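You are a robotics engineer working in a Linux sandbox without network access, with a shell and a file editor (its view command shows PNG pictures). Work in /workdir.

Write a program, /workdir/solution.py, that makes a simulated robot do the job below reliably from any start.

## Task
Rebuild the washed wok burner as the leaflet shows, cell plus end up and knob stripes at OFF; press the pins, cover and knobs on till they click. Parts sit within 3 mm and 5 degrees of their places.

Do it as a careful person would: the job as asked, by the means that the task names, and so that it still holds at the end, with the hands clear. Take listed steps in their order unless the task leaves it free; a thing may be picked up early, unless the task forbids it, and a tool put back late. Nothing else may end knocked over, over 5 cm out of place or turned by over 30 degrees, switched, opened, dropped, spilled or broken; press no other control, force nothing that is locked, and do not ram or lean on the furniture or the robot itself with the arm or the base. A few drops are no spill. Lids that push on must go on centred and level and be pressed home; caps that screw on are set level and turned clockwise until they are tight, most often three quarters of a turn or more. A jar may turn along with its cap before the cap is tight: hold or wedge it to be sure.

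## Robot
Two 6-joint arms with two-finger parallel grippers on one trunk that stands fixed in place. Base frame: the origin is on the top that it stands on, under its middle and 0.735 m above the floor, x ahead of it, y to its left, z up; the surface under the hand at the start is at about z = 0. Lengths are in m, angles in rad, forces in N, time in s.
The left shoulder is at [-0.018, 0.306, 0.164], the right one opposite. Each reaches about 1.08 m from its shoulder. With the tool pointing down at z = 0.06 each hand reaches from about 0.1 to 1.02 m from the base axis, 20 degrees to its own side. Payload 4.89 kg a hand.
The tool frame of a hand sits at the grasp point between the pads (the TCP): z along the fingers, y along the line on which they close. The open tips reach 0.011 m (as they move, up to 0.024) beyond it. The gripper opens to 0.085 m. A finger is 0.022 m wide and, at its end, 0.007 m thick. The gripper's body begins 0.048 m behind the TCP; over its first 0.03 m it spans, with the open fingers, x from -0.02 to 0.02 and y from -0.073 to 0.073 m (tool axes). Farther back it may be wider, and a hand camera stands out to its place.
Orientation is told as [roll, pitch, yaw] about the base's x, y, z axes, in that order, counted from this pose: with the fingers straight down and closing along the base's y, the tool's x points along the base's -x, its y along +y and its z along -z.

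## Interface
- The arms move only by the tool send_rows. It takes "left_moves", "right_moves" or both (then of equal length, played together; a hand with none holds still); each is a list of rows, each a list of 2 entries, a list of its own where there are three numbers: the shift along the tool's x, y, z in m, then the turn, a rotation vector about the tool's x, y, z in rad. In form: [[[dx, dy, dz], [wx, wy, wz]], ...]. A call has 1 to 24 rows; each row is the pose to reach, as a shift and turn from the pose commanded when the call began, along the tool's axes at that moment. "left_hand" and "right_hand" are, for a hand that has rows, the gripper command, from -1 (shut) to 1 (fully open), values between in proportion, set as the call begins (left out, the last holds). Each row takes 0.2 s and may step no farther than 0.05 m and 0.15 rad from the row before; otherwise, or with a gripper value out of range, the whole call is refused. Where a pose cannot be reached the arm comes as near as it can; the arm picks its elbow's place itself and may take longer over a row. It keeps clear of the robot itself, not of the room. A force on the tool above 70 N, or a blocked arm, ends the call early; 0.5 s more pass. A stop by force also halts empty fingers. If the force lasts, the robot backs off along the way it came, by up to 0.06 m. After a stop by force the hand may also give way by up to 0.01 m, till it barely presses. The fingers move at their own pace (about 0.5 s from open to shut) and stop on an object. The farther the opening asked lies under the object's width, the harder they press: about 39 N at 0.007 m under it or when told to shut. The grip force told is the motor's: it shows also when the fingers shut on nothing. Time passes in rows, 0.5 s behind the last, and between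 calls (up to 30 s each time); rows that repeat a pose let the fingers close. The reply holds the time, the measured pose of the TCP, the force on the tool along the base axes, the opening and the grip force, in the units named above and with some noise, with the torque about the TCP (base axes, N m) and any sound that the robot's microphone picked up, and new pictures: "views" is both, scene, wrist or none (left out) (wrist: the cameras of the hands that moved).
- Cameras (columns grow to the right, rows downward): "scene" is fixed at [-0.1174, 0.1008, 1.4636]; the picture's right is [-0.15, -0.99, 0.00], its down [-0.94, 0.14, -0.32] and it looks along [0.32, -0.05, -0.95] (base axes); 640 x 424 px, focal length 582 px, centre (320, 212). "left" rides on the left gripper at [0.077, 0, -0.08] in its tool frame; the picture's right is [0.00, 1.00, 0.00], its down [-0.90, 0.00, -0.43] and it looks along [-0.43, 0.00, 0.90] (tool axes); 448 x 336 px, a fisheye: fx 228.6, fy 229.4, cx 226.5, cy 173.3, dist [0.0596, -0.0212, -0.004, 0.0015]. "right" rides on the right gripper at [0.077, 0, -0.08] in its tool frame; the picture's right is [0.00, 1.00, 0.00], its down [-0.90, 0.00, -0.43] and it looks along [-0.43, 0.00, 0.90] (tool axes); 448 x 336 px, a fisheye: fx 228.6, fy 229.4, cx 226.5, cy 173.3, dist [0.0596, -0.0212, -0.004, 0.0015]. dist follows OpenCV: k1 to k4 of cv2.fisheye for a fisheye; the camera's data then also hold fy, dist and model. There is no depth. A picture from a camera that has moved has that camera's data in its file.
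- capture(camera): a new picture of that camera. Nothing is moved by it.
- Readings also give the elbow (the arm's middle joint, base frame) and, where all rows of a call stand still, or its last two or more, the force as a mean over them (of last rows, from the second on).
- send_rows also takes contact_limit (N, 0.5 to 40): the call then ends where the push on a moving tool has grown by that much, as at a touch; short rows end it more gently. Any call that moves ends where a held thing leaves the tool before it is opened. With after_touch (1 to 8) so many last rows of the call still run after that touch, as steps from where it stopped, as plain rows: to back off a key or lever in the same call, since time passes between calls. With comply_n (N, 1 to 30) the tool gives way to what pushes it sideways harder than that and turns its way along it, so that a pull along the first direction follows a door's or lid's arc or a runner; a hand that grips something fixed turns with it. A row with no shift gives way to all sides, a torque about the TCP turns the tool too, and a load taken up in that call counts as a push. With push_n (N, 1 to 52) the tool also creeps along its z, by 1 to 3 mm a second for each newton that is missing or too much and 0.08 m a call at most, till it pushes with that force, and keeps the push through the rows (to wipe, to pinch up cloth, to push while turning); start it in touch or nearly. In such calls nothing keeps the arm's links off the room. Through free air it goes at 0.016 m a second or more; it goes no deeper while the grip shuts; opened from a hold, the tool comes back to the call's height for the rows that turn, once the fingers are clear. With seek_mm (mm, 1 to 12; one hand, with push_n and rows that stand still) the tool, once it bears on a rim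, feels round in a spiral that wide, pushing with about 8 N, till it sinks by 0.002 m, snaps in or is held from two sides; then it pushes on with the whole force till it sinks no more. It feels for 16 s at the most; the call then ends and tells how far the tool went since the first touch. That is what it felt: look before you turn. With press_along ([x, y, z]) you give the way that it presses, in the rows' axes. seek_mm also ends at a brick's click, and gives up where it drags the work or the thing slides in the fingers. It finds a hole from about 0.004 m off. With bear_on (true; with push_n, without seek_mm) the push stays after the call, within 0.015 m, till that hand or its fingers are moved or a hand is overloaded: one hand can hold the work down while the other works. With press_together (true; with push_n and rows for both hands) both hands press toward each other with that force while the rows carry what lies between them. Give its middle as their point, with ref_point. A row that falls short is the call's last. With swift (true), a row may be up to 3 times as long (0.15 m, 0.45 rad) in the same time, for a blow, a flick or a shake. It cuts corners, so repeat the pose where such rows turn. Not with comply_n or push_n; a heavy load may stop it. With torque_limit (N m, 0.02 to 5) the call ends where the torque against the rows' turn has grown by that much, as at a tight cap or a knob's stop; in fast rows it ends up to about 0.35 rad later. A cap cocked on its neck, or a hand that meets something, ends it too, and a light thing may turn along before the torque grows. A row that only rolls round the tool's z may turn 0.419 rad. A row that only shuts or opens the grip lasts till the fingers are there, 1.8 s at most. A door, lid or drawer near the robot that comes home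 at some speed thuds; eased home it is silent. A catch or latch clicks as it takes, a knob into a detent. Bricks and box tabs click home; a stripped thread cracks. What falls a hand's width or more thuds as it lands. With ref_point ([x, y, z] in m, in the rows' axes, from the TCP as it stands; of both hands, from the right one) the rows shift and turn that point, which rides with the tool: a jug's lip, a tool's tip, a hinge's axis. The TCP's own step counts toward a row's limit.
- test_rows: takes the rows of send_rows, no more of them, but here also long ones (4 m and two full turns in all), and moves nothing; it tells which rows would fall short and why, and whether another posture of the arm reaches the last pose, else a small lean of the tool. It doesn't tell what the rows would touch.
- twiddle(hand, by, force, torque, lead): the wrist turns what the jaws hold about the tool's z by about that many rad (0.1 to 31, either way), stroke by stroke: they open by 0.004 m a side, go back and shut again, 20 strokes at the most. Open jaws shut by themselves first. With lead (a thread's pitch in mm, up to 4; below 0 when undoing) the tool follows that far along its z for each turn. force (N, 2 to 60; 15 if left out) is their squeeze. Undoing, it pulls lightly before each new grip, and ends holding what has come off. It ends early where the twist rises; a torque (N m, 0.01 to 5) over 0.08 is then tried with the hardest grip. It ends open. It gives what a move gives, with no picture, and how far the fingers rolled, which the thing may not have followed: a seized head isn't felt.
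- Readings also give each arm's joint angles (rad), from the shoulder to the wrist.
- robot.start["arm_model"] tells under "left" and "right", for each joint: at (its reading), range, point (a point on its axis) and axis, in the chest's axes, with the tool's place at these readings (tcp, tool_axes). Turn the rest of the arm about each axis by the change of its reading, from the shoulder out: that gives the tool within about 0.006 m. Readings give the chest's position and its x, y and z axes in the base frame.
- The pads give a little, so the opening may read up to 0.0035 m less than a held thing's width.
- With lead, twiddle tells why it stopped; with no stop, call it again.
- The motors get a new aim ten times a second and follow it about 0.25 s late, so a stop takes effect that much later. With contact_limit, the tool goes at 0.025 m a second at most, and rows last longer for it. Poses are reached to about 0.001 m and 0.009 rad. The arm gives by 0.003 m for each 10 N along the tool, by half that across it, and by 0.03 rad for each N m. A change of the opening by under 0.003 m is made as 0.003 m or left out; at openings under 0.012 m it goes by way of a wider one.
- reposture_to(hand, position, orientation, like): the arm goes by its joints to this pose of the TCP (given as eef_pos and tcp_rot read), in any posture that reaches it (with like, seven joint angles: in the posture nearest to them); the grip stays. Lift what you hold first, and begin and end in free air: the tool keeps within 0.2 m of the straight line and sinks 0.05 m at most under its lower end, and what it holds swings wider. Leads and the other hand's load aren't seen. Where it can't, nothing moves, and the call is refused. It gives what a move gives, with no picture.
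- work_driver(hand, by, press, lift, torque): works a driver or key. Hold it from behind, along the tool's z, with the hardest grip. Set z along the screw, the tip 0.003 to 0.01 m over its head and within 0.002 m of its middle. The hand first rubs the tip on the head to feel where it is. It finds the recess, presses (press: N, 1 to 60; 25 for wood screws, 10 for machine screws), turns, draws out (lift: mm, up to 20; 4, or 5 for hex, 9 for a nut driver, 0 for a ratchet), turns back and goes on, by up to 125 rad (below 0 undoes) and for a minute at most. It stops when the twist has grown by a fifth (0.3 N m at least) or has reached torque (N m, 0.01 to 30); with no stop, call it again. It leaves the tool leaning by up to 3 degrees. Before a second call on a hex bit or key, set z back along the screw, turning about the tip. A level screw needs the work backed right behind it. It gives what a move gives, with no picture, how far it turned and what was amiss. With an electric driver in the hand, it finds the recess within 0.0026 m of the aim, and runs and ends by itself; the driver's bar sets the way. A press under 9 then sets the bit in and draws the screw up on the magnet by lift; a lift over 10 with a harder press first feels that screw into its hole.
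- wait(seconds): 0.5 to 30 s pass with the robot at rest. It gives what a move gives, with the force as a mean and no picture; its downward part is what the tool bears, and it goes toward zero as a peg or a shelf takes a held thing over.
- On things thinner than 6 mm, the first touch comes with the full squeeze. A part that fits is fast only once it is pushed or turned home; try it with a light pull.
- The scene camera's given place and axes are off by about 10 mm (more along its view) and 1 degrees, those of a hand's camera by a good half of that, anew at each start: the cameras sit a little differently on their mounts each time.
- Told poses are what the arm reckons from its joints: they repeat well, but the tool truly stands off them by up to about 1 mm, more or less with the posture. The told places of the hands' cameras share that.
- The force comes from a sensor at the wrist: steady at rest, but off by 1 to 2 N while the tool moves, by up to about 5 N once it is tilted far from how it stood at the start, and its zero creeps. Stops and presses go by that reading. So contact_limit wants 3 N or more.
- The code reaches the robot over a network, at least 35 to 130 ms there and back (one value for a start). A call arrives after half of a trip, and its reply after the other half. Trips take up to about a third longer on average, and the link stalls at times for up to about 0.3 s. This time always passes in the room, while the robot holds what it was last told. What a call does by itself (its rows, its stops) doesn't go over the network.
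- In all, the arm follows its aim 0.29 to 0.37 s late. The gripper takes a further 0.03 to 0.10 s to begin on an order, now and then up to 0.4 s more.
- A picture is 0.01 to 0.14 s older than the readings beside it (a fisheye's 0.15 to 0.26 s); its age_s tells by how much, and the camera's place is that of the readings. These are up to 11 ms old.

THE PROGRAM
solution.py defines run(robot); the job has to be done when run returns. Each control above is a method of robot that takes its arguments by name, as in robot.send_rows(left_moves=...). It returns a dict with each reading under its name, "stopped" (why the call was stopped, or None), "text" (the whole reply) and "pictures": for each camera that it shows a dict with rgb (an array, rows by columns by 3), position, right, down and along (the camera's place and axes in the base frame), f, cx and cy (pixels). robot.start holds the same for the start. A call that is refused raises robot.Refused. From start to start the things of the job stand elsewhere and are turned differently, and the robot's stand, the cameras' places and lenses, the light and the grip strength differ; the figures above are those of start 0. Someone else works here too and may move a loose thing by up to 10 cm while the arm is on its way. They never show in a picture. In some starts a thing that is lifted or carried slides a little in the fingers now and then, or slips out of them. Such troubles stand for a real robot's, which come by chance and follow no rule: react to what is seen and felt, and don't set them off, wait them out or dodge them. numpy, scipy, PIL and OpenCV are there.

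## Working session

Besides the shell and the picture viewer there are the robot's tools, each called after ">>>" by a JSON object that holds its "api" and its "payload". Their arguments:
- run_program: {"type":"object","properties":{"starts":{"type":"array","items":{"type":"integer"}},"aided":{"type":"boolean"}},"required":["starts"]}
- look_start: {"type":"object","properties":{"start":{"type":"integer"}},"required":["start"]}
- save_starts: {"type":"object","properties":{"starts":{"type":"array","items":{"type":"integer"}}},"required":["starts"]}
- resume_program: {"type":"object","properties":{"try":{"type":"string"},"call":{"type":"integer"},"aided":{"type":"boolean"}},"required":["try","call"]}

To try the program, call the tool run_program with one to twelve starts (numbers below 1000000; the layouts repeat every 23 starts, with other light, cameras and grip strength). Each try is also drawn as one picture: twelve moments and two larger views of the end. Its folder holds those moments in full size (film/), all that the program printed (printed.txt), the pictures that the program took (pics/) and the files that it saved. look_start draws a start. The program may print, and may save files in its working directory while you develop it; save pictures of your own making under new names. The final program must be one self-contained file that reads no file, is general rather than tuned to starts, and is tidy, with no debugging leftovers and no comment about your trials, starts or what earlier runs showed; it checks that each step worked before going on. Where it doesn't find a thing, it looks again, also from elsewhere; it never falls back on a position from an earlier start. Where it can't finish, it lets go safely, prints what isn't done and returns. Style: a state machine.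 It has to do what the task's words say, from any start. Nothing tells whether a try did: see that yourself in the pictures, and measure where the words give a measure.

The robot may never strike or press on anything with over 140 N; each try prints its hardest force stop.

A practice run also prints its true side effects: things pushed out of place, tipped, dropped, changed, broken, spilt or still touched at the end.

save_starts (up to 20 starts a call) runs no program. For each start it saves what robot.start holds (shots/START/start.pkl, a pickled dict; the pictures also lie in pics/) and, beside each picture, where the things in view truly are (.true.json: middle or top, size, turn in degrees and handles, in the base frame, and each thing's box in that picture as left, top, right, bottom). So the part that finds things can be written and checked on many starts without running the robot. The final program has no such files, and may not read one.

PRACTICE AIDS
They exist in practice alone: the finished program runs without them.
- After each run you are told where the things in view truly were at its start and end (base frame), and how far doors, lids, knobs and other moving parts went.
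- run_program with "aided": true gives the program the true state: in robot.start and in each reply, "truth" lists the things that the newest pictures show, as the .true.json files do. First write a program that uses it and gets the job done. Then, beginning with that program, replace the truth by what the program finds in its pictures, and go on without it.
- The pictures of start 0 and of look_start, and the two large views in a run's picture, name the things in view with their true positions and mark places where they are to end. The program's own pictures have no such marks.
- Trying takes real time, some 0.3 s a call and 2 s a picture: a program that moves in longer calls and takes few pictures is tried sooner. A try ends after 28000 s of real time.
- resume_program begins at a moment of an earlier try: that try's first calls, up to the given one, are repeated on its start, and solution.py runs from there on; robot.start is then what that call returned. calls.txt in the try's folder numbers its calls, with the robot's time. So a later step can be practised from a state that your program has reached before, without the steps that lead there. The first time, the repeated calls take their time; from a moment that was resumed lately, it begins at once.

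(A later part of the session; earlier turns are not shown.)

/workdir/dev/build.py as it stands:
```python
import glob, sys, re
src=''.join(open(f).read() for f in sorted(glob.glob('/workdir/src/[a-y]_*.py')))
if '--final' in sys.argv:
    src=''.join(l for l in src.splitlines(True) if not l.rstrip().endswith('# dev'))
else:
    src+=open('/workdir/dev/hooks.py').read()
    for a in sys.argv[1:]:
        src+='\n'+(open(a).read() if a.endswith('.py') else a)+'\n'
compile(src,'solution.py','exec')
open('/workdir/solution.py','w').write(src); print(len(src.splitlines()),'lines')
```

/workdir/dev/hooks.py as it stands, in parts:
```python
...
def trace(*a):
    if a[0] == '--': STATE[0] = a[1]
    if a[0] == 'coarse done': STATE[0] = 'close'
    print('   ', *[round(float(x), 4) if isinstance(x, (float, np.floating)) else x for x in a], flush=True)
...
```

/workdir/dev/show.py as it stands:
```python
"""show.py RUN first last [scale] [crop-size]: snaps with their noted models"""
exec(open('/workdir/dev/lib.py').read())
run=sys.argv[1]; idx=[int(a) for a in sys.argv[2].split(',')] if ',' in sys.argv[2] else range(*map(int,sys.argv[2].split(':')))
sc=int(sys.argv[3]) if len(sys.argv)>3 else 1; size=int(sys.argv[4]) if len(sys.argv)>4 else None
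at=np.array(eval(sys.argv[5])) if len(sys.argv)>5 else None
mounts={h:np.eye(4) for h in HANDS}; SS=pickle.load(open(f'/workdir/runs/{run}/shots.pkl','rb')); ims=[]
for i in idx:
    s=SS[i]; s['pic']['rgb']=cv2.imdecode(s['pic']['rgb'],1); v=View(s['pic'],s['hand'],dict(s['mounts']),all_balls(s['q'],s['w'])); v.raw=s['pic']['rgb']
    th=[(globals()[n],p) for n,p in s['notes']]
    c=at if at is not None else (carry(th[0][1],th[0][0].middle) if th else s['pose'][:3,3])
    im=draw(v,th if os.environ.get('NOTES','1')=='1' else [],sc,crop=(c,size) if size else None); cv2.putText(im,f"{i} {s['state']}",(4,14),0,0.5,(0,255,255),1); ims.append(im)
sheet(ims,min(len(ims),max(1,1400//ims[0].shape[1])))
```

```bash
cd /workdir; sed -n 490,494p runs/016_start14/trace.txt | cut -c1-400; sed -n 560,830p runs/016_start14/trace.txt | cut -c1-170 | grep -v "^    look \|^    held \|    case\|^    -- \(choose\|recover\)" | awk '/snap/{printf "%s", $0; next} {print}' | tr -s ' ' | sed 's/\[snap \([0-9]*\) [a-z]*\]/#\1/g' | head -150
```

```text
    -- insert 487.0
    in [-0.86  0.12 13.64] [0.  0.  1.4] 0.006 TOUCH | 
    push [-2.86 -0.78  2.54] [-0.9  0.4  1.6] 0.006 stopped in row 3 (left hand): it sank and bears again, or is held from two sides; the commanded pose is now the measured one | the left tool went since the first touch: [-0.002, -0.001, -0.0112] stopped in row 3 (left hand): it sank and bears again, or is held from two sides; the commanded pose is now the measured one
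Trouble with the support arm: it did not go in
    -- recover 497.3
 watch [-0.2 -0. 0. ] [0.1 0. 0.1]
 -- bring 560.3
Trouble with the support arm: the right arm was stopped on its way: stopped in row 11 (right hand): the held thing left the tool; the commanded pose is now the measured o
 recover 0.0 None | 
 Next: support arm
 -- search 565.9
 #107 #108 #109 support arm 0.7 [ 432. -192. 40.] 0.0 
 support arm 0.7 [438. -48. 40.] 0.0 
 support arm 0.7 [ 432. -192. 40.] 0.0 
 support arm 0.7 [438. -48. 40.] 0.0 
 #110 #111 support arm 0.67 [ 432. -192. 40.] 0.0 
 support arm 0.6 [438. -48. 40.] 0.0 
 support arm 0.67 [ 432. -192. 40.] 0.0 
 support arm 0.6 [438. -48. 40.] 0.0 
 support arm 0.46 [478. -45. 6.] 1.55 
 support arm 0.44 [464. -44. 11.] 1.57 
 support arm 0.43 [461. -29. 11.] 1.57 
 support arm 0.46 [478. -45. 6.] 1.55 
 support arm 0.44 [464. -44. 11.] 1.57 
 support arm 0.43 [461. -29. 11.] 1.57 
 #112 #113 #114 #115 #116 #117 #118 #119 support arm 0.69 [ 432. -191. 40.] 0.0 
 support arm 0.6 [438. -48. 40.] 0.0 
 support arm 0.46 [471. 182. 99.] 0.0 
 support arm 0.69 [ 432. -191. 40.] 0.0 
 support arm 0.6 [438. -48. 40.] 0.0 
 support arm 0.46 [471. 182. 99.] 0.0 
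 support arm 0.49 [719. 222. 20.] 0.97 
 support arm 0.47 [723. 204. 16.] 0.98 
 support arm 0.45 [195. 165. 69.] 1.55 
 support arm 0.45 [719. 218. 19.] 0.97 
 support arm 0.44 [464. -44. 11.] 1.57 
 support arm 0.43 [461. -29. 11.] 1.57 
 support arm 0.49 [719. 222. 20.] 0.97 
 support arm 0.47 [723. 204. 16.] 0.98 
 support arm 0.45 [195. 165. 69.] 1.55 
 support arm 0.45 [719. 218. 19.] 0.97 
 support arm 0.44 [464. -44. 11.] 1.57 
 support arm 0.43 [461. -29. 11.] 1.57 
 #120 #121 #122 #123 #124 #125 #126 #127 #128 #129 #130 #131 support arm 0.69 [ 432. -191. 40.] 0.0 
 support arm 0.6 [438. -48. 40.] 0.0 
 support arm 0.69 [ 432. -191. 40.] 0.0 
 support arm 0.6 [438. -48. 40.] 0.0 
 support arm 0.44 [464. -44. 11.] 1.57 
 support arm 0.44 [464. -44. 11.] 1.57 
 #132 #133 #134 #135 #136 #137 #138 #139 #140 #141 #142 #143 support arm 0.69 [ 432. -192. 40.] 0.0 
 support arm 0.6 [438. -48. 40.] 0.0 
 support arm 0.69 [ 432. -192. 40.] 0.0 
 support arm 0.6 [438. -48. 40.] 0.0 
 support arm 0.52 [704. 677. 3.] 1.57 
 support arm 0.49 [690. 683. 3.] 1.57 
 support arm 0.44 [707. 699. 3.] 1.57 
 support arm 0.44 [464. -44. 11.] 1.57 
 support arm 0.43 [474. 308. 3.] 1.57 
 support arm 0.52 [704. 677. 3.] 1.57 TAKEN
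 support arm 0.49 [690. 683. 3.] 1.57 
 support arm 0.44 [707. 699. 3.] 1.57 
 support arm 0.44 [464. -44. 11.] 1.57 
 support arm 0.43 [474. 308. 3.] 1.57 
 Next: support arm
 -- reach 870.4
 plan support arm right 2.9 lean 0.0 0.028 True
 #144 confirm [-1.4 -0.6 0. ] 0.75
 -- take 912.2
 down stopped in row 3 (right hand): the force on the tool changed [ 0.2752 0.5855 30.89 ] [0.8 0.3 1.2]
Trouble with the support arm: the fingers met something on their way down
 Next: support arm
 -- search 915.9
 #145 #146 #147 support arm 0.69 [438. -48. 40.] 0.0 TAKEN
 support arm 0.69 [ 432. -192. 40.] 0.0 
 Next: support arm
 -- reach 924.7
 plan support arm right 2.0 lean 0.2 0.028 True
 #148 confirm [ 0.3 0.3 -0. ] 0.74
 -- take 929.0
 down stopped in row 2 (right hand): the force on the tool changed [ 5.6606 0.1332 31.3983] [ 0.7 -0.8 2.8]
Trouble with the support arm: the fingers met something on their way down
 Next: support arm
 -- search 932.5
 #149 #150 #151 support arm 0.77 [438. -48. 40.] 0.0 TAKEN
 support arm 0.74 [ 432. -191. 40.] 0.0 
 Next: support arm
 -- reach 941.5
 plan support arm right 2.7 lean 0.0 0.028 True
 #152 confirm [-0.5 -0.3 0. ] 0.76
 -- take 947.3
 down stopped in row 3 (right hand): the force on the tool changed [ 0.4088 0.413 33.5879] [1.2 0. 2.8]
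Trouble with the support arm: the fingers met something on their way down
 Next: support arm
 -- search 950.9
 #153 #154 #155 support arm 0.77 [ 433. -193. 40.] 0.0 
 support arm 0.52 [438. -48. 40.] 0.0 
 support arm 0.77 [ 433. -193. 40.] 0.0 
 support arm 0.52 [438. -48. 40.] 0.0 TAKEN
 Next: support arm
 -- reach 960.6
 plan support arm right 2.3 lean 0.2 0.028 True
 #156 confirm [ 0.2 -2.8 -0. ] 0.36
 -- take 965.5
 down None [-0.3445 -0.5786 -0.4775] [ 0. 1.4 -1.3]
 #157 confirm [ 1.1 -0.6 -0. ] 0.2
Trouble with the support arm: it is no longer where it was
 Next: support arm
 -- search 971.0
 #158 #159 #160 support arm 0.76 [ 432. -192. 40.] 0.0 
 support arm 0.52 [438. -42. 40.] 0.0 
 support arm 0.76 [ 432. -192. 40.] 0.0 
 support arm 0.52 [438. -42. 40.] 0.0 TAKEN
 Next: support arm
 -- reach 980.6
 plan support arm right 2.7 lean 0.2 0.028 True
 #161 confirm [ 0.3 -0.5 0. ] 0.72
 -- take 987.9
 down None [-0.2184 1.2468 1.78 ] [ 1.3 -2.2 2.8]
 #162 confirm [-0.2 0.9 0. ] 0.55
 down None [-0.3238 -0.9153 -0.9873] [ 0.1 -1.5 0.7]
 grip 0.012 [0.6 1.7 0.5] 29.9
Trouble with the support arm: the fingers did not close on it
 Next: support arm
 -- search 1002.8
 #163 #164 #165 support arm 0.54 [ 436. -179. 39.] 0.13 
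 support arm 0.54 [ 436. -179. 39.] 0.13 TAKEN
 Next: support arm
 -- reach 1013.6
Trouble with the support arm: there is no way to grip it
 Next: support arm
 -- search 1024.9
 #166 #167 #168 #169 #170 #171 #172
```

```bash
cd /workdir; export OMP_NUM_THREADS=1 OPENBLAS_NUM_THREADS=1; NOTES=0 python3 dev/show.py 016_start14 107,108,109,110,111,145,146,147 2 340 "[0.44,-0.04,0.03]"
```

```text
(no output)
```

View /workdir/pics/a.png

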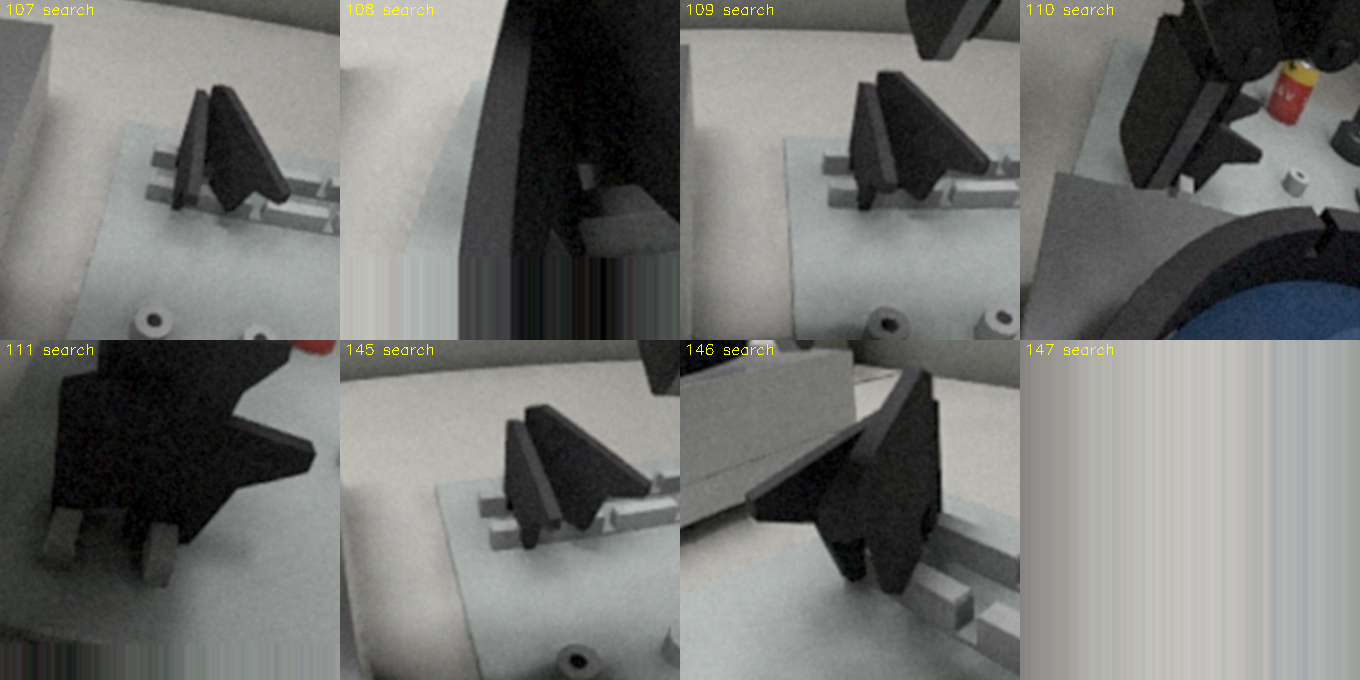

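```bash
cd /workdir; python3 dev/build.py
```

```text
2036 lines
```

>>> {"api": "run_program", "payload": {"starts": [108,113,114,115,116,118,119,121,122,123,124,127]}}

```text
start 108: the program ran to its end; ended at 884 s after 451 calls; force stops 0; side effects: none; picture: runs/017_start108/film.png
truly, at the start (base frame, m): wok burner case middle [0.351, 0.171, 0.05], turned -89.0 degrees; blue drip pan middle [0.428, 0.45, 0.01], turned -90.0 degrees; burner head middle [0.215, 0.39, 0.022], turned -69.0 degrees; brass flame ring middle [0.231, 0.559, 0.008], turned -35.0 degrees; brass centre burner middle [0.231, -0.085, 0.019], turned 97.0 degrees; red cell middle [0.246, -0.212, 0.039], turned -94.0 degrees; wok support arm middle [0.344, -0.069, 0.04], turned -4.0 degrees; wok support arm middle [0.34, -0.116, 0.04], turned -4.0 degrees; wok support arm middle [0.337, -0.164, 0.04], turned -4.0 degrees; wok support arm middle [0.333, -0.212, 0.04], turned -4.0 degrees; wok support arm middle [0.329, -0.26, 0.04], turned -4.0 degrees; chrome bezel middle [0.169, -0.051, 0.02], turned -94.0 degrees; chrome bezel middle [0.163, -0.123, 0.02], turned -94.0 degrees; cell cover middle [0.43, -0.051, 0.015], turned -149.0 degrees; white spark pin middle [0.483, -0.299, 0.022], turned 20.0 degrees; black gas knob middle [0.158, -0.19, 0.02], turned -59.0 degrees
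truly, at the end (base frame, m): wok burner case middle [0.351, 0.171, 0.05], turned -89.0 degrees; blue drip pan middle [0.386, 0.171, 0.08], turned -134.0 degrees; burner head middle [0.386, 0.172, 0.092], turned -90.0 degrees; brass flame ring middle [0.386, 0.171, 0.1], turned -142.0 degrees; brass centre burner middle [0.386, 0.171, 0.117], turned 140.0 degrees; wok support arm middle [0.481, 0.172, 0.102], turned 1.0 degrees; wok support arm middle [0.413, 0.261, 0.102], turned 73.0 degrees; wok support arm middle [0.417, 0.082, 0.102], turned -71.0 degrees; wok support arm middle [0.311, 0.114, 0.102], turned -144.0 degrees; wok support arm middle [0.31, 0.226, 0.102], turned 144.0 degrees; chrome bezel middle [0.23, 0.078, 0.075], turned -43.0 degrees; chrome bezel middle [0.229, 0.154, 0.075], turned -16.0 degrees; cell cover middle [0.233, 0.267, 0.086], turned -122.0 degrees; white spark pin middle [0.366, 0.23, 0.093], turned 53.0 degrees; black gas knob middle [0.23, 0.077, 0.091], turned -89.0 degrees; copper flame sensor middle [0.368, 0.113, 0.093], turned -39.0 degrees
All parts are in place.

start 113: the program ran to its end; ended at 675 s after 379 calls; force stops 0; side effects: none; picture: runs/017_start113/film.png
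truly, at the start (base frame, m): wok burner case middle [0.327, -0.143, 0.05], turned -94.0 degrees; blue drip pan middle [0.385, 0.148, 0.01], turned -86.0 degrees; burner head middle [0.169, 0.134, 0.022], turned -100.0 degrees; brass flame ring middle [0.261, 0.356, 0.008], turned 136.0 degrees; brass centre burner middle [0.328, -0.445, 0.019], turned -90.0 degrees; red cell middle [0.328, -0.495, 0.039], turned -90.0 degrees; wok support arm middle [0.414, -0.344, 0.04], turned 0.0 degrees; wok support arm middle [0.414, -0.392, 0.04], turned 0.0 degrees; wok support arm middle [0.414, -0.44, 0.04], turned 0.0 degrees; wok support arm middle [0.414, -0.488, 0.04], turned 0.0 degrees; wok support arm middle [0.414, -0.536, 0.04], turned 0.0 degrees; chrome bezel middle [0.238, -0.34, 0.02], turned -90.0 degrees; chrome bezel middle [0.238, -0.412, 0.02], turned -90.0 degrees; cell cover middle [0.448, -0.591, 0.015], turned 170.0 degrees; white spark pin middle [0.395, -0.621, 0.022], turned -156.0 degrees; black gas knob middle [0.238, -0.48, 0.02], turned -55.0 degrees
truly, at the end (base frame, m): wok burner case middle [0.327, -0.143, 0.05], turned -94.0 degrees; blue drip pan middle [0.362, -0.144, 0.08], turned -103.0 degrees; burner head middle [0.362, -0.144, 0.092], turned -136.0 degrees; brass flame ring middle [0.362, -0.144, 0.1], turned 98.0 degrees; brass centre burner middle [0.362, -0.144, 0.117], turned -33.0 degrees; wok support arm middle [0.398, -0.056, 0.102], turned 69.0 degrees; wok support arm middle [0.457, -0.151, 0.102], turned -3.0 degrees; wok support arm middle [0.385, -0.236, 0.102], turned -76.0 degrees; wok support arm middle [0.283, -0.195, 0.102], turned -148.0 degrees; wok support arm middle [0.289, -0.084, 0.102], turned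 140.0 degrees; chrome bezel middle [0.205, -0.149, 0.075], turned -90.0 degrees; chrome bezel middle [0.2, -0.227, 0.075], turned -93.0 degrees; cell cover middle [0.216, -0.037, 0.086], turned -98.0 degrees; black gas knob middle [0.204, -0.15, 0.091], turned -93.0 degrees; copper flame sensor middle [0.339, -0.202, 0.093], turned -81.0 degrees; black gas knob middle [0.199, -0.227, 0.091], turned -94.0 degrees
All parts are in place.

start 114: the program ran to its end; ended at 556 s after 179 calls; force stops 0; side effects: none; picture: runs/017_start114/film.png
truly, at the start (base frame, m): wok burner case middle [0.307, -0.118, 0.05], turned -90.0 degrees; blue drip pan middle [0.419, 0.142, 0.01], turned 178.0 degrees; burner head middle [0.215, 0.086, 0.022], turned -87.0 degrees; brass flame ring middle [0.111, 0.22, 0.008], turned -6.0 degrees; brass centre burner middle [0.328, -0.445, 0.019], turned -90.0 degrees; red cell middle [0.328, -0.495, 0.039], turned -90.0 degrees; wok support arm middle [0.414, -0.344, 0.04], turned 0.0 degrees; wok support arm middle [0.414, -0.392, 0.04], turned 0.0 degrees; wok support arm middle [0.414, -0.44, 0.04], turned 0.0 degrees; wok support arm middle [0.414, -0.488, 0.04], turned 0.0 degrees; wok support arm middle [0.414, -0.536, 0.04], turned 0.0 degrees; chrome bezel middle [0.238, -0.34, 0.02], turned -90.0 degrees; chrome bezel middle [0.238, -0.412, 0.02], turned -90.0 degrees; cell cover middle [0.379, -0.644, 0.011], turned -123.0 degrees; white spark pin middle [0.451, -0.313, 0.019], turned -77.0 degrees; black gas knob middle [0.254, -0.479, 0.02], turned -39.0 degrees
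truly, at the end (base frame, m): wok burner case middle [0.307, -0.118, 0.05], turned -90.0 degrees; blue drip pan middle [0.342, -0.118, 0.08], turned 168.0 degrees; burner head middle [0.215, 0.086, 0.022], turned -87.0 degrees; brass flame ring middle [0.111, 0.22, 0.008], turned -6.0 degrees; brass centre burner middle [0.328, -0.445, 0.019], turned -90.0 degrees; red cell middle [0.328, -0.495, 0.039], turned -90.0 degrees; wok support arm middle [0.414, -0.344, 0.04], turned 0.0 degrees; wok support arm middle [0.414, -0.392, 0.04], turned 0.0 degrees; wok support arm middle [0.414, -0.44, 0.04], turned 0.0 degrees; wok support arm middle [0.414, -0.488, 0.04], turned 0.0 degrees; wok support arm middle [0.414, -0.536, 0.04], turned 0.0 degrees; chrome bezel middle [0.238, -0.34, 0.02], turned -90.0 degrees; chrome bezel middle [0.238, -0.412, 0.02], turned -90.0 degrees; cell cover middle [0.379, -0.644, 0.011], turned -123.0 degrees; white spark pin middle [0.451, -0.313, 0.019], turned -77.0 degrees; black gas knob middle [0.254, -0.479, 0.02], turned -39.0 degrees
Trouble with the white spark pin: it is no longer where it was
Trouble with the white spark pin: there is no way to grip it
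Trouble with the white spark pin: there is no way to grip it
Trouble with the white spark pin: there is no way to grip it
Trouble with the white spark pin: there is no way to grip it
Trouble with the white spark pin: there is no way to grip it
Trouble with the white spark pin: it is no longer where it was
Trouble with the white spark pin: there is no way to grip it
Trouble with the white spark pin: there is no way to grip it
Trouble with the white spark pin: there is no way to grip it
Not done: white spark pin, copper flame sensor, burner head, flame ring, centre burner, support arm, support arm, support arm, support arm, support ar

start 115: the program ran to its end; ended at 702 s after 382 calls; force stops 0; side effects: none; picture: runs/017_start115/film.png
truly, at the start (base frame, m): wok burner case middle [0.292, 0.069, 0.05], turned -95.0 degrees; blue drip pan middle [0.42, 0.346, 0.01], turned -92.0 degrees; burner head middle [0.196, 0.298, 0.022], turned -72.0 degrees; brass flame ring middle [0.227, 0.469, 0.008], turned -112.0 degrees; brass centre burner middle [0.238, -0.278, 0.019], turned -62.0 degrees; red cell middle [0.328, -0.295, 0.039], turned -90.0 degrees; wok support arm middle [0.414, -0.144, 0.04], turned 0.0 degrees; wok support arm middle [0.414, -0.192, 0.04], turned 0.0 degrees; wok support arm middle [0.414, -0.24, 0.04], turned 0.0 degrees; wok support arm middle [0.414, -0.288, 0.04], turned 0.0 degrees; wok support arm middle [0.414, -0.336, 0.04], turned 0.0 degrees; chrome bezel middle [0.238, -0.14, 0.02], turned -90.0 degrees; chrome bezel middle [0.238, -0.212, 0.02], turned -90.0 degrees; cell cover middle [0.628, -0.156, 0.011], turned -20.0 degrees; white spark pin middle [0.186, -0.42, 0.022], turned -110.0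 degrees; black gas knob middle [0.104, -0.144, 0.012], turned -15.0 degrees
truly, at the end (base frame, m): wok burner case middle [0.292, 0.069, 0.05], turned -95.0 degrees; blue drip pan middle [0.327, 0.065, 0.08], turned -142.0 degrees; burner head middle [0.327, 0.066, 0.092], turned -98.0 degrees; brass flame ring middle [0.327, 0.066, 0.1], turned -132.0 degrees; brass centre burner middle [0.327, 0.066, 0.117], turned -26.0 degrees; wok support arm middle [0.422, 0.058, 0.102], turned -4.0 degrees; wok support arm middle [0.254, 0.128, 0.102], turned 139.0 degrees; wok support arm middle [0.246, 0.017, 0.102], turned -149.0 degrees; wok support arm middle [0.349, -0.027, 0.102], turned -77.0 degrees; wok support arm middle [0.362, 0.153, 0.102], turned 67.0 degrees; chrome bezel middle [0.162, -0.013, 0.075], turned -94.0 degrees; chrome bezel middle [0.169, 0.064, 0.075], turned -76.0 degrees; cell cover middle [0.183, 0.176, 0.086], turned -12.0 degrees; white spark pin middle [0.312, 0.126, 0.093], turned -27.0 degrees; black gas knob middle [0.163, -0.013, 0.091], turned -95.0 degrees; copper flame sensor middle [0.303, 0.009, 0.093], turned -81.0 degrees
All parts are in place.

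start 116: the program ran to its end; ended at 710 s after 404 calls; force stops 0; side effects: none; picture: runs/017_start116/film.png
truly, at the start (base frame, m): wok burner case middle [0.304, 0.161, 0.05], turned -93.0 degrees; blue drip pan middle [0.428, 0.45, 0.01], turned -90.0 degrees; burner head middle [0.221, 0.39, 0.022], turned 22.0 degrees; brass flame ring middle [0.171, 0.562, 0.008], turned -143.0 degrees; brass centre burner middle [0.349, -0.062, 0.019], turned -116.0 degrees; red cell middle [0.364, -0.193, 0.039], turned -91.0 degrees; wok support arm middle [0.453, -0.043, 0.04], turned -1.0 degrees; wok support arm middle [0.452, -0.091, 0.04], turned -1.0 degrees; wok support arm middle [0.451, -0.139, 0.04], turned -1.0 degrees; wok support arm middle [0.45, -0.187, 0.04], turned -1.0 degrees; wok support arm middle [0.449, -0.235, 0.04], turned -1.0 degrees; chrome bezel middle [0.277, -0.036, 0.02], turned -91.0 degrees; chrome bezel middle [0.276, -0.108, 0.02], turned -91.0 degrees; cell cover middle [0.401, -0.346, 0.011], turned -71.0 degrees; white spark pin middle [0.53, -0.054, 0.022], turned -50.0 degrees; black gas knob middle [0.227, -0.18, 0.018], turned -65.0 degrees
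truly, at the end (base frame, m): wok burner case middle [0.304, 0.161, 0.05], turned -93.0 degrees; blue drip pan middle [0.338, 0.16, 0.08], turned -158.0 degrees; burner head middle [0.339, 0.16, 0.092], turned 9.0 degrees; brass flame ring middle [0.339, 0.159, 0.1], turned 99.0 degrees; brass centre burner middle [0.339, 0.16, 0.117], turned -93.0 degrees; wok support arm middle [0.372, 0.248, 0.102], turned 70.0 degrees; wok support arm middle [0.266, 0.218, 0.102], turned 141.0 degrees; wok support arm middle [0.261, 0.108, 0.102], turned -147.0 degrees; wok support arm middle [0.364, 0.069, 0.102], turned -75.0 degrees; wok support arm middle [0.433, 0.155, 0.102], turned -2.0 degrees; chrome bezel middle [0.178, 0.075, 0.075], turned -93.0 degrees; chrome bezel middle [0.182, 0.152, 0.075], turned -108.0 degrees; cell cover middle [0.192, 0.265, 0.086], turned 19.0 degrees; white spark pin middle [0.323, 0.219, 0.093], turned -33.0 degrees; black gas knob middle [0.178, 0.075, 0.091], turned -93.0 degrees; copper flame sensor middle [0.317, 0.102, 0.093], turned 150.0 degrees
Trouble with the drip pan: it is no longer where it was
Trouble with the support arm: the hand was stopped: stopped in row 5 (right hand): the held thing left the tool; the commanded pose is now the measure
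All parts are in place.

start 118: the program ran to its end; ended at 680 s after 386 calls; force stops 0; side effects: none; picture: runs/017_start118/film.png
truly, at the start (base frame, m): wok burner case middle [0.307, -0.034, 0.05], turned 91.0 degrees; blue drip pan middle [0.409, 0.282, 0.01], turned -90.0 degrees; burner head middle [0.214, 0.189, 0.022], turned 52.0 degrees; brass flame ring middle [0.03, 0.225, 0.008], turned -177.0 degrees; brass centre burner middle [0.401, -0.332, 0.019], turned -86.0 degrees; red cell middle [0.395, -0.394, 0.039], turned -98.0 degrees; wok support arm middle [0.5, -0.256, 0.04], turned -8.0 degrees; wok support arm middle [0.494, -0.303, 0.04], turned -8.0 degrees; wok support arm middle [0.487, -0.351, 0.04], turned -8.0 degrees; wok support arm middle [0.481, -0.398, 0.04], turned -8.0 degrees; wok support arm middle [0.474, -0.446, 0.04], turned -8.0 degrees; chrome bezel middle [0.327, -0.228, 0.02], turned -98.0 degrees; chrome bezel middle [0.317, -0.299, 0.02], turned -98.0 degrees; cell cover middle [0.198, -0.458, 0.011], turned -106.0 degrees; white spark pin middle [0.563, -0.26, 0.03], turned 159.0 degrees; black gas knob middle [0.321, -0.399, 0.02], turned -31.0 degrees
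truly, at the end (base frame, m): wok burner case middle [0.307, -0.034, 0.05], turned 91.0 degrees; blue drip pan middle [0.273, -0.034, 0.08], turned -97.0 degrees; burner head middle [0.273, -0.035, 0.092], turned 26.0 degrees; brass flame ring middle [0.272, -0.035, 0.1], turned -167.0 degrees; brass centre burner middle [0.273, -0.035, 0.117], turned -82.0 degrees; red cell middle [0.427, -0.131, 0.059], turned -31.0 degrees; wok support arm middle [0.35, -0.09, 0.102], turned -34.0 degrees; wok support arm middle [0.242, 0.055, 0.102], turned 109.0 degrees; wok support arm middle [0.348, 0.021, 0.102], turned 38.0 degrees; wok support arm middle [0.245, -0.124, 0.102], turned -107.0 degrees; wok support arm middle [0.178, -0.036, 0.102], turned -179.0 degrees; chrome bezel middle [0.428, 0.06, 0.075], turned -88.0 degrees; chrome bezel middle [0.429, -0.017, 0.075], turned -57.0 degrees; cell cover middle [0.426, -0.13, 0.086], turned -48.0 degrees; white spark pin middle [0.292, -0.093, 0.093], turned -169.0 degrees; black gas knob middle [0.429, -0.017, 0.091], turned 90.0 degrees
All parts are in place.

start 119: the program ran to its end; ended at 718 s after 337 calls; force stops 0; side effects: none; picture: runs/017_start119/film.png
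truly, at the start (base frame, m): wok burner case middle [0.357, -0.139, 0.05], turned -90.0 degrees; blue drip pan middle [0.388, 0.21, 0.01], turned -87.0 degrees; burner head middle [0.179, 0.127, 0.022], turned 57.0 degrees; brass flame ring middle [0.18, 0.324, 0.008], turned -173.0 degrees; brass centre burner middle [0.307, -0.415, 0.019], turned -109.0 degrees; red cell middle [0.328, -0.495, 0.039], turned -90.0 degrees; wok support arm middle [0.414, -0.344, 0.04], turned 0.0 degrees; wok support arm middle [0.414, -0.392, 0.04], turned 0.0 degrees; wok support arm middle [0.414, -0.44, 0.04], turned 0.0 degrees; wok support arm middle [0.414, -0.488, 0.04], turned 0.0 degrees; wok support arm middle [0.414, -0.536, 0.04], turned 0.0 degrees; chrome bezel middle [0.238, -0.34, 0.02], turned -90.0 degrees; chrome bezel middle [0.238, -0.412, 0.02], turned -90.0 degrees; cell cover middle [0.496, -0.376, 0.016], turned -7.0 degrees; white spark pin middle [0.166, -0.554, 0.022], turned 140.0 degrees; black gas knob middle [0.238, -0.48, 0.02], turned -55.0 degrees
truly, at the end (base frame, m): wok burner case middle [0.357, -0.139, 0.05], turned -90.0 degrees; blue drip pan middle [0.393, -0.139, 0.08], turned -146.0 degrees; burner head middle [0.392, -0.139, 0.092], turned 12.0 degrees; brass flame ring middle [0.392, -0.14, 0.1], turned 127.0 degrees; brass centre burner middle [0.391, -0.139, 0.117], turned -65.0 degrees; red cell middle [0.328, -0.495, 0.039], turned -90.0 degrees; wok support arm middle [0.423, -0.3, 0.013], turned -17.0 degrees; wok support arm middle [0.316, -0.083, 0.102], turned 143.0 degrees; wok support arm middle [0.314, -0.195, 0.102], turned -144.0 degrees; wok support arm middle [0.487, -0.14, 0.102], turned 0.0 degrees; wok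 support arm middle [0.421, -0.05, 0.102], turned 72.0 degrees; chrome bezel middle [0.238, -0.34, 0.02], turned -90.0 degrees; chrome bezel middle [0.238, -0.412, 0.02], turned -90.0 degrees; cell cover middle [0.496, -0.377, 0.016], turned -7.0 degrees; white spark pin middle [0.373, -0.08, 0.093], turned 112.0 degrees; black gas knob middle [0.238, -0.48, 0.02], turned -55.0 degrees
Trouble with the drip pan: the hand was stopped: stopped in row 5 (left hand): the held thing left the tool; the commanded pose is now the measured on
Trouble with the support arm: the right arm was stopped on its way: stopped in row 6 (right hand): the held thing left the tool; the commanded pose is
Trouble with the support arm: there is no way to grip it
Trouble with the support arm: there is no way to grip it
Trouble with the support arm: there is no way to grip it
Trouble with the support arm: there is no way to grip it
Trouble with the support arm: there is no way to grip it
Trouble with the support arm: there is no way to grip it
Trouble with the support arm: there is no way to grip it
Trouble with the support arm: there is no way to grip it
Trouble with the support arm: there is no way to grip it
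Trouble with the support arm: there is no way to grip it
Not done: support arm, cell, cell cover, bezel, bezel, knob, knob

start 121: the program ran to its end; ended at 1352 s after 614 calls; force stops 0; side effects: none; picture: runs/017_start121/film.png
truly, at the start (base frame, m): wok burner case middle [0.297, 0.066, 0.05], turned -94.0 degrees; blue drip pan middle [0.428, 0.35, 0.01], turned -90.0 degrees; burner head middle [0.173, 0.289, 0.022], turned -101.0 degrees; brass flame ring middle [0.225, 0.493, 0.008], turned -60.0 degrees; brass centre burner middle [0.27, -0.218, 0.019], turned -66.0 degrees; red cell middle [0.28, -0.293, 0.039], turned -92.0 degrees; wok support arm middle [0.372, -0.145, 0.04], turned -2.0 degrees; wok support arm middle [0.37, -0.193, 0.04], turned -2.0 degrees; wok support arm middle [0.368, -0.241, 0.04], turned -2.0 degrees; wok support arm middle [0.367, -0.289, 0.04], turned -2.0 degrees; wok support arm middle [0.365, -0.337, 0.04], turned -2.0 degrees; chrome bezel middle [0.196, -0.135, 0.02], turned -92.0 degrees; chrome bezel middle [0.193, -0.207, 0.02], turned -92.0 degrees; cell cover middle [0.513, -0.395, 0.011], turned 115.0 degrees; white spark pin middle [0.518, -0.155, 0.022], turned -176.0 degrees; black gas knob middle [0.191, -0.275, 0.02], turned -57.0 degrees
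truly, at the end (base frame, m): wok burner case middle [0.297, 0.066, 0.05], turned -94.0 degrees; blue drip pan middle [0.333, 0.064, 0.08], turned -112.0 degrees; burner head middle [0.332, 0.064, 0.092], turned -115.0 degrees; brass flame ring middle [0.332, 0.064, 0.1], turned -157.0 degrees; brass centre burner middle [0.332, 0.064, 0.117], turned -43.0 degrees; red cell middle [0.188, 0.173, 0.059], turned -60.0 degrees; wok support arm middle [0.367, 0.15, 0.102], turned 68.0 degrees; wok support arm middle [0.355, -0.028, 0.102], turned -76.0 degrees; wok support arm middle [0.252, 0.013, 0.102], turned -148.0 degrees; wok support arm middle [0.427, 0.057, 0.102], turned -4.0 degrees; wok support arm middle [0.26, 0.124, 0.102], turned 141.0 degrees; chrome bezel middle [0.175, 0.06, 0.075], turned -34.0 degrees; chrome bezel middle [0.17, -0.017, 0.075], turned -35.0 degrees; cell cover middle [0.187, 0.172, 0.086], turned -126.0 degrees; white spark pin middle [0.317, 0.123, 0.093], turned -135.0 degrees; black gas knob middle [0.169, -0.017, 0.091], turned -93.0 degrees
Trouble with the flame ring: the left arm was stopped on its way: stopped in row 9 (left hand): the held thing left the tool; the commanded pose is no
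Trouble with the support arm: the left arm was stopped on its way: stopped in row 10 (left hand): the held thing left the tool; the commanded pose is 
Trouble with the support arm: it is no longer where it was
Trouble with the support arm: the fingers did not close on it
Trouble with the support arm: the hand was stopped: stopped in row 5 (left hand): the held thing left the tool; the commanded pose is now the measured
Trouble with the cell: it is no longer where it was
Trouble with the bezel: the hand was stopped: stopped in row 5 (right hand): the held thing left the tool; the commanded pose is now the measured one
All parts are in place.

start 122: the program ran to its end; ended at 675 s after 384 calls; force stops 0; side effects: none; picture: runs/017_start122/film.png
truly, at the start (base frame, m): wok burner case middle [0.357, 0.061, 0.05], turned -89.0 degrees; blue drip pan middle [0.421, 0.361, 0.01], turned -90.0 degrees; burner head middle [0.216, 0.359, 0.022], turned 31.0 degrees; brass flame ring middle [0.278, 0.575, 0.008], turned -70.0 degrees; brass centre burner middle [0.333, -0.259, 0.019], turned -94.0 degrees; red cell middle [0.329, -0.309, 0.039], turned -94.0 degrees; wok support arm middle [0.426, -0.165, 0.04], turned -4.0 degrees; wok support arm middle [0.423, -0.213, 0.04], turned -4.0 degrees; wok support arm middle [0.419, -0.261, 0.04], turned -4.0 degrees; wok support arm middle [0.416, -0.309, 0.04], turned -4.0 degrees; wok support arm middle [0.412, -0.356, 0.04], turned -4.0 degrees; chrome bezel middle [0.251, -0.148, 0.02], turned -94.0 degrees; chrome bezel middle [0.246, -0.22, 0.02], turned -94.0 degrees; cell cover middle [0.274, -0.36, 0.019], turned 176.0 degrees; white spark pin middle [0.326, -0.367, 0.03],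 turned -7.0 degrees; black gas knob middle [0.241, -0.287, 0.02], turned -59.0 degrees
truly, at the end (base frame, m): wok burner case middle [0.357, 0.061, 0.05], turned -89.0 degrees; blue drip pan middle [0.391, 0.062, 0.08], turned -97.0 degrees; burner head middle [0.392, 0.062, 0.092], turned 0.0 degrees; brass flame ring middle [0.392, 0.061, 0.1], turned -173.0 degrees; brass centre burner middle [0.392, 0.061, 0.117], turned -65.0 degrees; wok support arm middle [0.419, 0.152, 0.102], turned 73.0 degrees; wok support arm middle [0.315, 0.005, 0.102], turned -143.0 degrees; wok support arm middle [0.422, -0.028, 0.102], turned -71.0 degrees; wok support arm middle [0.486, 0.063, 0.102], turned 1.0 degrees; wok support arm middle [0.314, 0.116, 0.102], turned 145.0 degrees; chrome bezel middle [0.234, 0.044, 0.075], turned -73.0 degrees; chrome bezel middle [0.236, -0.033, 0.075], turned -89.0 degrees; cell cover middle [0.238, 0.157, 0.086], turned -150.0 degrees; white spark pin middle [0.372, 0.12, 0.093], turned 56.0 degrees; black gas knob middle [0.236, -0.033, 0.091], turned -90.0 degrees; copper flame sensor middle [0.374, 0.003, 0.093], turned -13.0 degrees
All parts are in place.

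start 123: the program ran to its end; ended at 709 s after 396 calls; force stops 0; side effects: none; picture: runs/017_start123/film.png
truly, at the start (base frame, m): wok burner case middle [0.352, 0.163, 0.05], turned -96.0 degrees; blue drip pan middle [0.419, 0.475, 0.01], turned -86.0 degrees; burner head middle [0.231, 0.387, 0.022], turned -96.0 degrees; brass flame ring middle [0.203, 0.576, 0.008], turned 45.0 degrees; brass centre burner middle [0.328, -0.145, 0.019], turned -90.0 degrees; red cell middle [0.328, -0.195, 0.039], turned -90.0 degrees; wok support arm middle [0.414, -0.044, 0.04], turned 0.0 degrees; wok support arm middle [0.414, -0.092, 0.04], turned 0.0 degrees; wok support arm middle [0.414, -0.14, 0.04], turned 0.0 degrees; wok support arm middle [0.414, -0.188, 0.04], turned 0.0 degrees; wok support arm middle [0.414, -0.236, 0.04], turned 0.0 degrees; chrome bezel middle [0.238, -0.04, 0.02], turned -90.0 degrees; chrome bezel middle [0.238, -0.112, 0.02], turned -90.0 degrees; cell cover middle [0.538, -0.076, 0.011], turned -176.0 degrees; white spark pin middle [0.187, -0.285, 0.022], turned 30.0 degrees; black gas knob middle [0.238, -0.18, 0.02], turned -55.0 degrees
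truly, at the end (base frame, m): wok burner case middle [0.352, 0.163, 0.05], turned -96.0 degrees; blue drip pan middle [0.387, 0.159, 0.08], turned -151.0 degrees; burner head middle [0.388, 0.159, 0.092], turned -123.0 degrees; brass flame ring middle [0.389, 0.158, 0.1], turned -55.0 degrees; brass centre burner middle [0.389, 0.158, 0.117], turned -50.0 degrees; wok support arm middle [0.481, 0.15, 0.102], turned -5.0 degrees; wok support arm middle [0.425, 0.246, 0.102], turned 66.0 degrees; wok support arm middle [0.317, 0.221, 0.102], turned 138.0 degrees; wok support arm middle [0.407, 0.066, 0.102], turned -78.0 degrees; wok support arm middle [0.306, 0.112, 0.102], turned -149.0 degrees; chrome bezel middle [0.23, 0.159, 0.075], turned -124.0 degrees; chrome bezel middle [0.222, 0.083, 0.075], turned -82.0 degrees; cell cover middle [0.246, 0.272, 0.086], turned -143.0 degrees; black gas knob middle [0.222, 0.083, 0.091], turned -96.0 degrees; copper flame sensor middle [0.363, 0.103, 0.093], turned 108.0 degrees; black gas knob middle [0.23, 0.16, 0.091], turned -95.0 degrees
Trouble with the support arm: the hand was stopped: stopped in row 5 (left hand): the held thing left the tool; the commanded pose is now the measured
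All parts are in place.

start 124: the program ran to its end; ended at 688 s after 382 calls; force stops 0; side effects: none; picture: runs/017_start124/film.png
truly, at the start (base frame, m): wok burner case middle [0.327, 0.067, 0.05], turned -85.0 degrees; blue drip pan middle [0.428, 0.35, 0.01], turned -90.0 degrees; burner head middle [0.17, 0.303, 0.022], turned 109.0 degrees; brass flame ring middle [0.243, 0.479, 0.008], turned -95.0 degrees; brass centre burner middle [0.324, -0.239, 0.019], turned -89.0 degrees; red cell middle [0.325, -0.289, 0.039], turned -89.0 degrees; wok support arm middle [0.409, -0.137, 0.04], turned 1.0 degrees; wok support arm middle [0.41, -0.185, 0.04], turned 1.0 degrees; wok support arm middle [0.41, -0.233, 0.04], turned 1.0 degrees; wok support arm middle [0.411, -0.281, 0.04], turned 1.0 degrees; wok support arm middle [0.412, -0.329, 0.04], turned 1.0 degrees; chrome bezel middle [0.233, -0.135, 0.02], turned -89.0 degrees; chrome bezel middle [0.234, -0.207, 0.02], turned -89.0 degrees; cell cover middle [0.375, -0.476, 0.011], turned 123.0 degrees; white spark pin middle [0.494, -0.105, 0.022], turned 5.0 degrees; black gas knob middle [0.243, -0.315, 0.02], turned 25.0 degrees
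truly, at the end (base frame, m): wok burner case middle [0.327, 0.067, 0.05], turned -85.0 degrees; blue drip pan middle [0.362, 0.071, 0.08], turned -129.0 degrees; burner head middle [0.362, 0.07, 0.092], turned 88.0 degrees; brass flame ring middle [0.362, 0.071, 0.1], turned -120.0 degrees; brass centre burner middle [0.362, 0.07, 0.117], turned -55.0 degrees; wok support arm middle [0.456, 0.077, 0.102], turned 5.0 degrees; wok support arm middle [0.281, 0.12, 0.102], turned 149.0 degrees; wok support arm middle [0.398, -0.017, 0.102], turned -67.0 degrees; wok support arm middle [0.29, 0.009, 0.102], turned -140.0 degrees; wok support arm middle [0.384, 0.162, 0.102], turned 76.0 degrees; chrome bezel middle [0.212, -0.033, 0.075], turned -91.0 degrees; chrome bezel middle [0.206, 0.043, 0.075], turned -82.0 degrees; cell cover middle [0.202, 0.156, 0.086], turned -97.0 degrees; white spark pin middle [0.338, 0.127, 0.093], turned 8.0 degrees; black gas knob middle [0.212, -0.034, 0.091], turned -85.0 degrees; copper flame sensor middle [0.347, 0.01, 0.093], turned -151.0 degrees
All parts are in place.

start 127: the program ran to its end; ended at 767 s after 416 calls; force stops 0; side effects: none; picture: runs/017_start127/film.png
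truly, at the start (base frame, m): wok burner case middle [0.34, 0.059, 0.05], turned -91.0 degrees; blue drip pan middle [0.42, 0.348, 0.01], turned -93.0 degrees; burner head middle [0.192, 0.285, 0.022], turned 2.0 degrees; brass flame ring middle [0.224, 0.463, 0.008], turned -165.0 degrees; brass centre burner middle [0.328, -0.245, 0.019], turned -90.0 degrees; red cell middle [0.328, -0.295, 0.039], turned -90.0 degrees; wok support arm middle [0.414, -0.144, 0.04], turned 0.0 degrees; wok support arm middle [0.414, -0.192, 0.04], turned 0.0 degrees; wok support arm middle [0.414, -0.24, 0.04], turned 0.0 degrees; wok support arm middle [0.414, -0.288, 0.04], turned 0.0 degrees; wok support arm middle [0.414, -0.336, 0.04], turned 0.0 degrees; chrome bezel middle [0.238, -0.14, 0.02], turned -90.0 degrees; chrome bezel middle [0.238, -0.212, 0.02], turned -90.0 degrees; cell cover middle [0.043, -0.216, 0.011], turned -13.0 degrees; white spark pin middle [0.323, -0.366, 0.03], turned 142.0 degrees; black gas knob middle [0.254, -0.298, 0.02], turned 180.0 degrees
truly, at the end (base frame, m): wok burner case middle [0.34, 0.059, 0.05], turned -91.0 degrees; blue drip pan middle [0.374, 0.058, 0.08], turned -100.0 degrees; burner head middle [0.374, 0.059, 0.092], turned -13.0 degrees; brass flame ring middle [0.375, 0.058, 0.1], turned 100.0 degrees; brass centre burner middle [0.374, 0.06, 0.117], turned -72.0 degrees; wok support arm middle [0.47, 0.057, 0.102], turned 0.0 degrees; wok support arm middle [0.404, 0.148, 0.102], turned 72.0 degrees; wok support arm middle [0.298, 0.004, 0.102], turned -144.0 degrees; wok support arm middle [0.403, -0.032, 0.102], turned -73.0 degrees; wok support arm middle [0.299, 0.114, 0.102], turned 143.0 degrees; chrome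 bezel middle [0.217, -0.032, 0.075], turned -76.0 degrees; chrome bezel middle [0.217, 0.045, 0.075], turned -78.0 degrees; cell cover middle [0.224, 0.158, 0.086], turned -17.0 degrees; white spark pin middle [0.356, 0.117, 0.093], turned -147.0 degrees; black gas knob middle [0.217, -0.032, 0.091], turned -91.0 degrees; copper flame sensor middle [0.355, 0.0, 0.093], turned 33.0 degrees
Trouble with the knob: it is no longer where it was
All parts are in place.
```

```bash
cd /workdir
cat > dev/tr.sh <<'E'
#!/bin/bash
# tr.sh RUN from to : compact trace
sed -n "$2,$3p" /workdir/runs/$1/trace.txt | cut -c1-${W:-150} | grep -v "^    look \|^    held \|^    case\|^    -- \(choose\|recover\)" | awk '/\[snap/{printf "%s", $0; next} {print}' | tr -s ' ' | sed 's/\[snap \([0-9]*\) [a-z]*\]/#\1/g' | uniq
E
chmod +x dev/tr.sh; grep -n "white\|Trouble" runs/017_start114/trace.txt | cut -c1-140 | head -40; export OMP_NUM_THREADS=1; n=$(grep -n "Next: white" runs/017_start114/trace.txt | head -1 | cut -d: -f1); dev/tr.sh 017_start114 $n $((n+40))
```

```text
77:    white spark pin 0.71 [ 317. -496.   29.] 0.0 
78:    white spark pin 0.43 [ 472. -247.   19.] 0.26 
116:   white spark pin None
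165:    Next: white spark pin
173:    white spark pin 0.48 [ 449. -313.   17.] 0.92 
174:    white spark pin 0.47 [ 388. -503.   25.] 0.61 
175:    white spark pin 0.45 [ 449. -470.    6.] 1.7 
176:    white spark pin 0.44 [ 434. -481.    7.] 1.44 
177:    white spark pin 0.44 [ 311. -451.   20.] 1.25 
178:    white spark pin 0.43 [ 385. -452.   19.] 0.6 
183:    white spark pin 0.53 [ 440. -523.   13.] 1.31 
184:    white spark pin 0.5 [ 441. -408.   15.] 1.56 
185:    white spark pin 0.42 [ 447. -458.   14.] 1.57 
186:    white spark pin 0.42 [ 445. -368.   19.] 1.4 
203:    white spark pin 0.56 [ 451. -313.   19.] 0.9 TAKEN
204:    white spark pin 0.56 [ 451. -313.   19.] 0.9 
205:    white spark pin 0.5 [  89. -485.    6.] 1.57 
206:    white spark pin 0.46 [ 367. -664.    6.] 1.57 
207:    white spark pin 0.45 [ 441. -251.    7.] 1.69 
208:    white spark pin 0.45 [ 230. -258.    6.] 1.57 
209:    white spark pin 0.45 [ 230. -258.    6.] 1.57 
210:    white spark pin 0.43 [ 329. -264.    6.] 1.57 
211:    white spark pin 0.43 [ 431. -252.    8.] 1.63 
213:    Next: white spark pin
215:    plan white spark pin right 3.9 lean 0.77 0.034 (array([0.4  , 0.158, 0.   ]), 0.0)
222:Trouble with the white spark pin: it is no longer where it was
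225:    Next: white spark pin
233:    white spark pin 0.54 [ 446. -415.   14.] 1.57 TAKEN
234:    white spark pin 0.44 [ 446. -415.   14.] 1.59 
235:    white spark pin 0.42 [ 415. -425.   14.] 1.57 
237:    Next: white spark pin
239:Trouble with the white spark pin: there is no way to grip it
242:    Next: white spark pin
255:    white spark pin 0.55 [ 430. -465.   14.] 1.57 TAKEN
256:    white spark pin 0.49 [ 413. -460.   17.] 1.25 
257:    white spark pin 0.43 [ 415. -379.   14.] 1.57 
259:    Next: white spark pin
261:Trouble with the white spark pin: there is no way to grip it
264:    Next: white spark pin
278:    white spark pin 0.42 [ 325. -478.   30.] 0.06 
 Next: white spark pin
 -- search 160.9
 #32 #33 #34 white spark pin 0.48 [ 449. -313. 17.] 0.92 
 white spark pin 0.47 [ 388. -503. 25.] 0.61 
 white spark pin 0.45 [ 449. -470. 6.] 1.7 
 white spark pin 0.44 [ 434. -481. 7.] 1.44 
 white spark pin 0.44 [ 311. -451. 20.] 1.25 
 white spark pin 0.43 [ 385. -452. 19.] 0.6 
 #35 #36 white spark pin 0.53 [ 440. -523. 13.] 1.31 
 white spark pin 0.5 [ 441. -408. 15.] 1.56 
 white spark pin 0.42 [ 447. -458. 14.] 1.57 
 white spark pin 0.42 [ 445. -368. 19.] 1.4 
 #37 #38 #39 #40 #41 #42 #43 #44 white spark pin 0.56 [ 451. -313. 19.] 0.9 TAKEN
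 white spark pin 0.56 [ 451. -313. 19.] 0.9 
 white spark pin 0.5 [ 89. -485. 6.] 1.57 
```

```bash
cd /workdir; export OMP_NUM_THREADS=1 OPENBLAS_NUM_THREADS=1; dev/tr.sh 017_start114 213 224; NOTES=1 python3 dev/show.py 017_start114 32,34,36,38,43,45,46,47 4 340 "[0.451,-0.313,0.019]"
```

```text
 Next: white spark pin
 -- reach 246.9
 plan white spark pin right 3.9 lean 0.77 0.034 (array([0.4 , 0.158, 0. ]), 0.0)
 #45 confirm [-0.7 0.7 0. ] 0.41
 -- take 284.9
 down None [ 0.1151 -0.6183 -0.0535] [-0.7 -0.8 1.2]
 #46 confirm [0. 0. 0.] 0.0
Trouble with the white spark pin: it is no longer where it was
```

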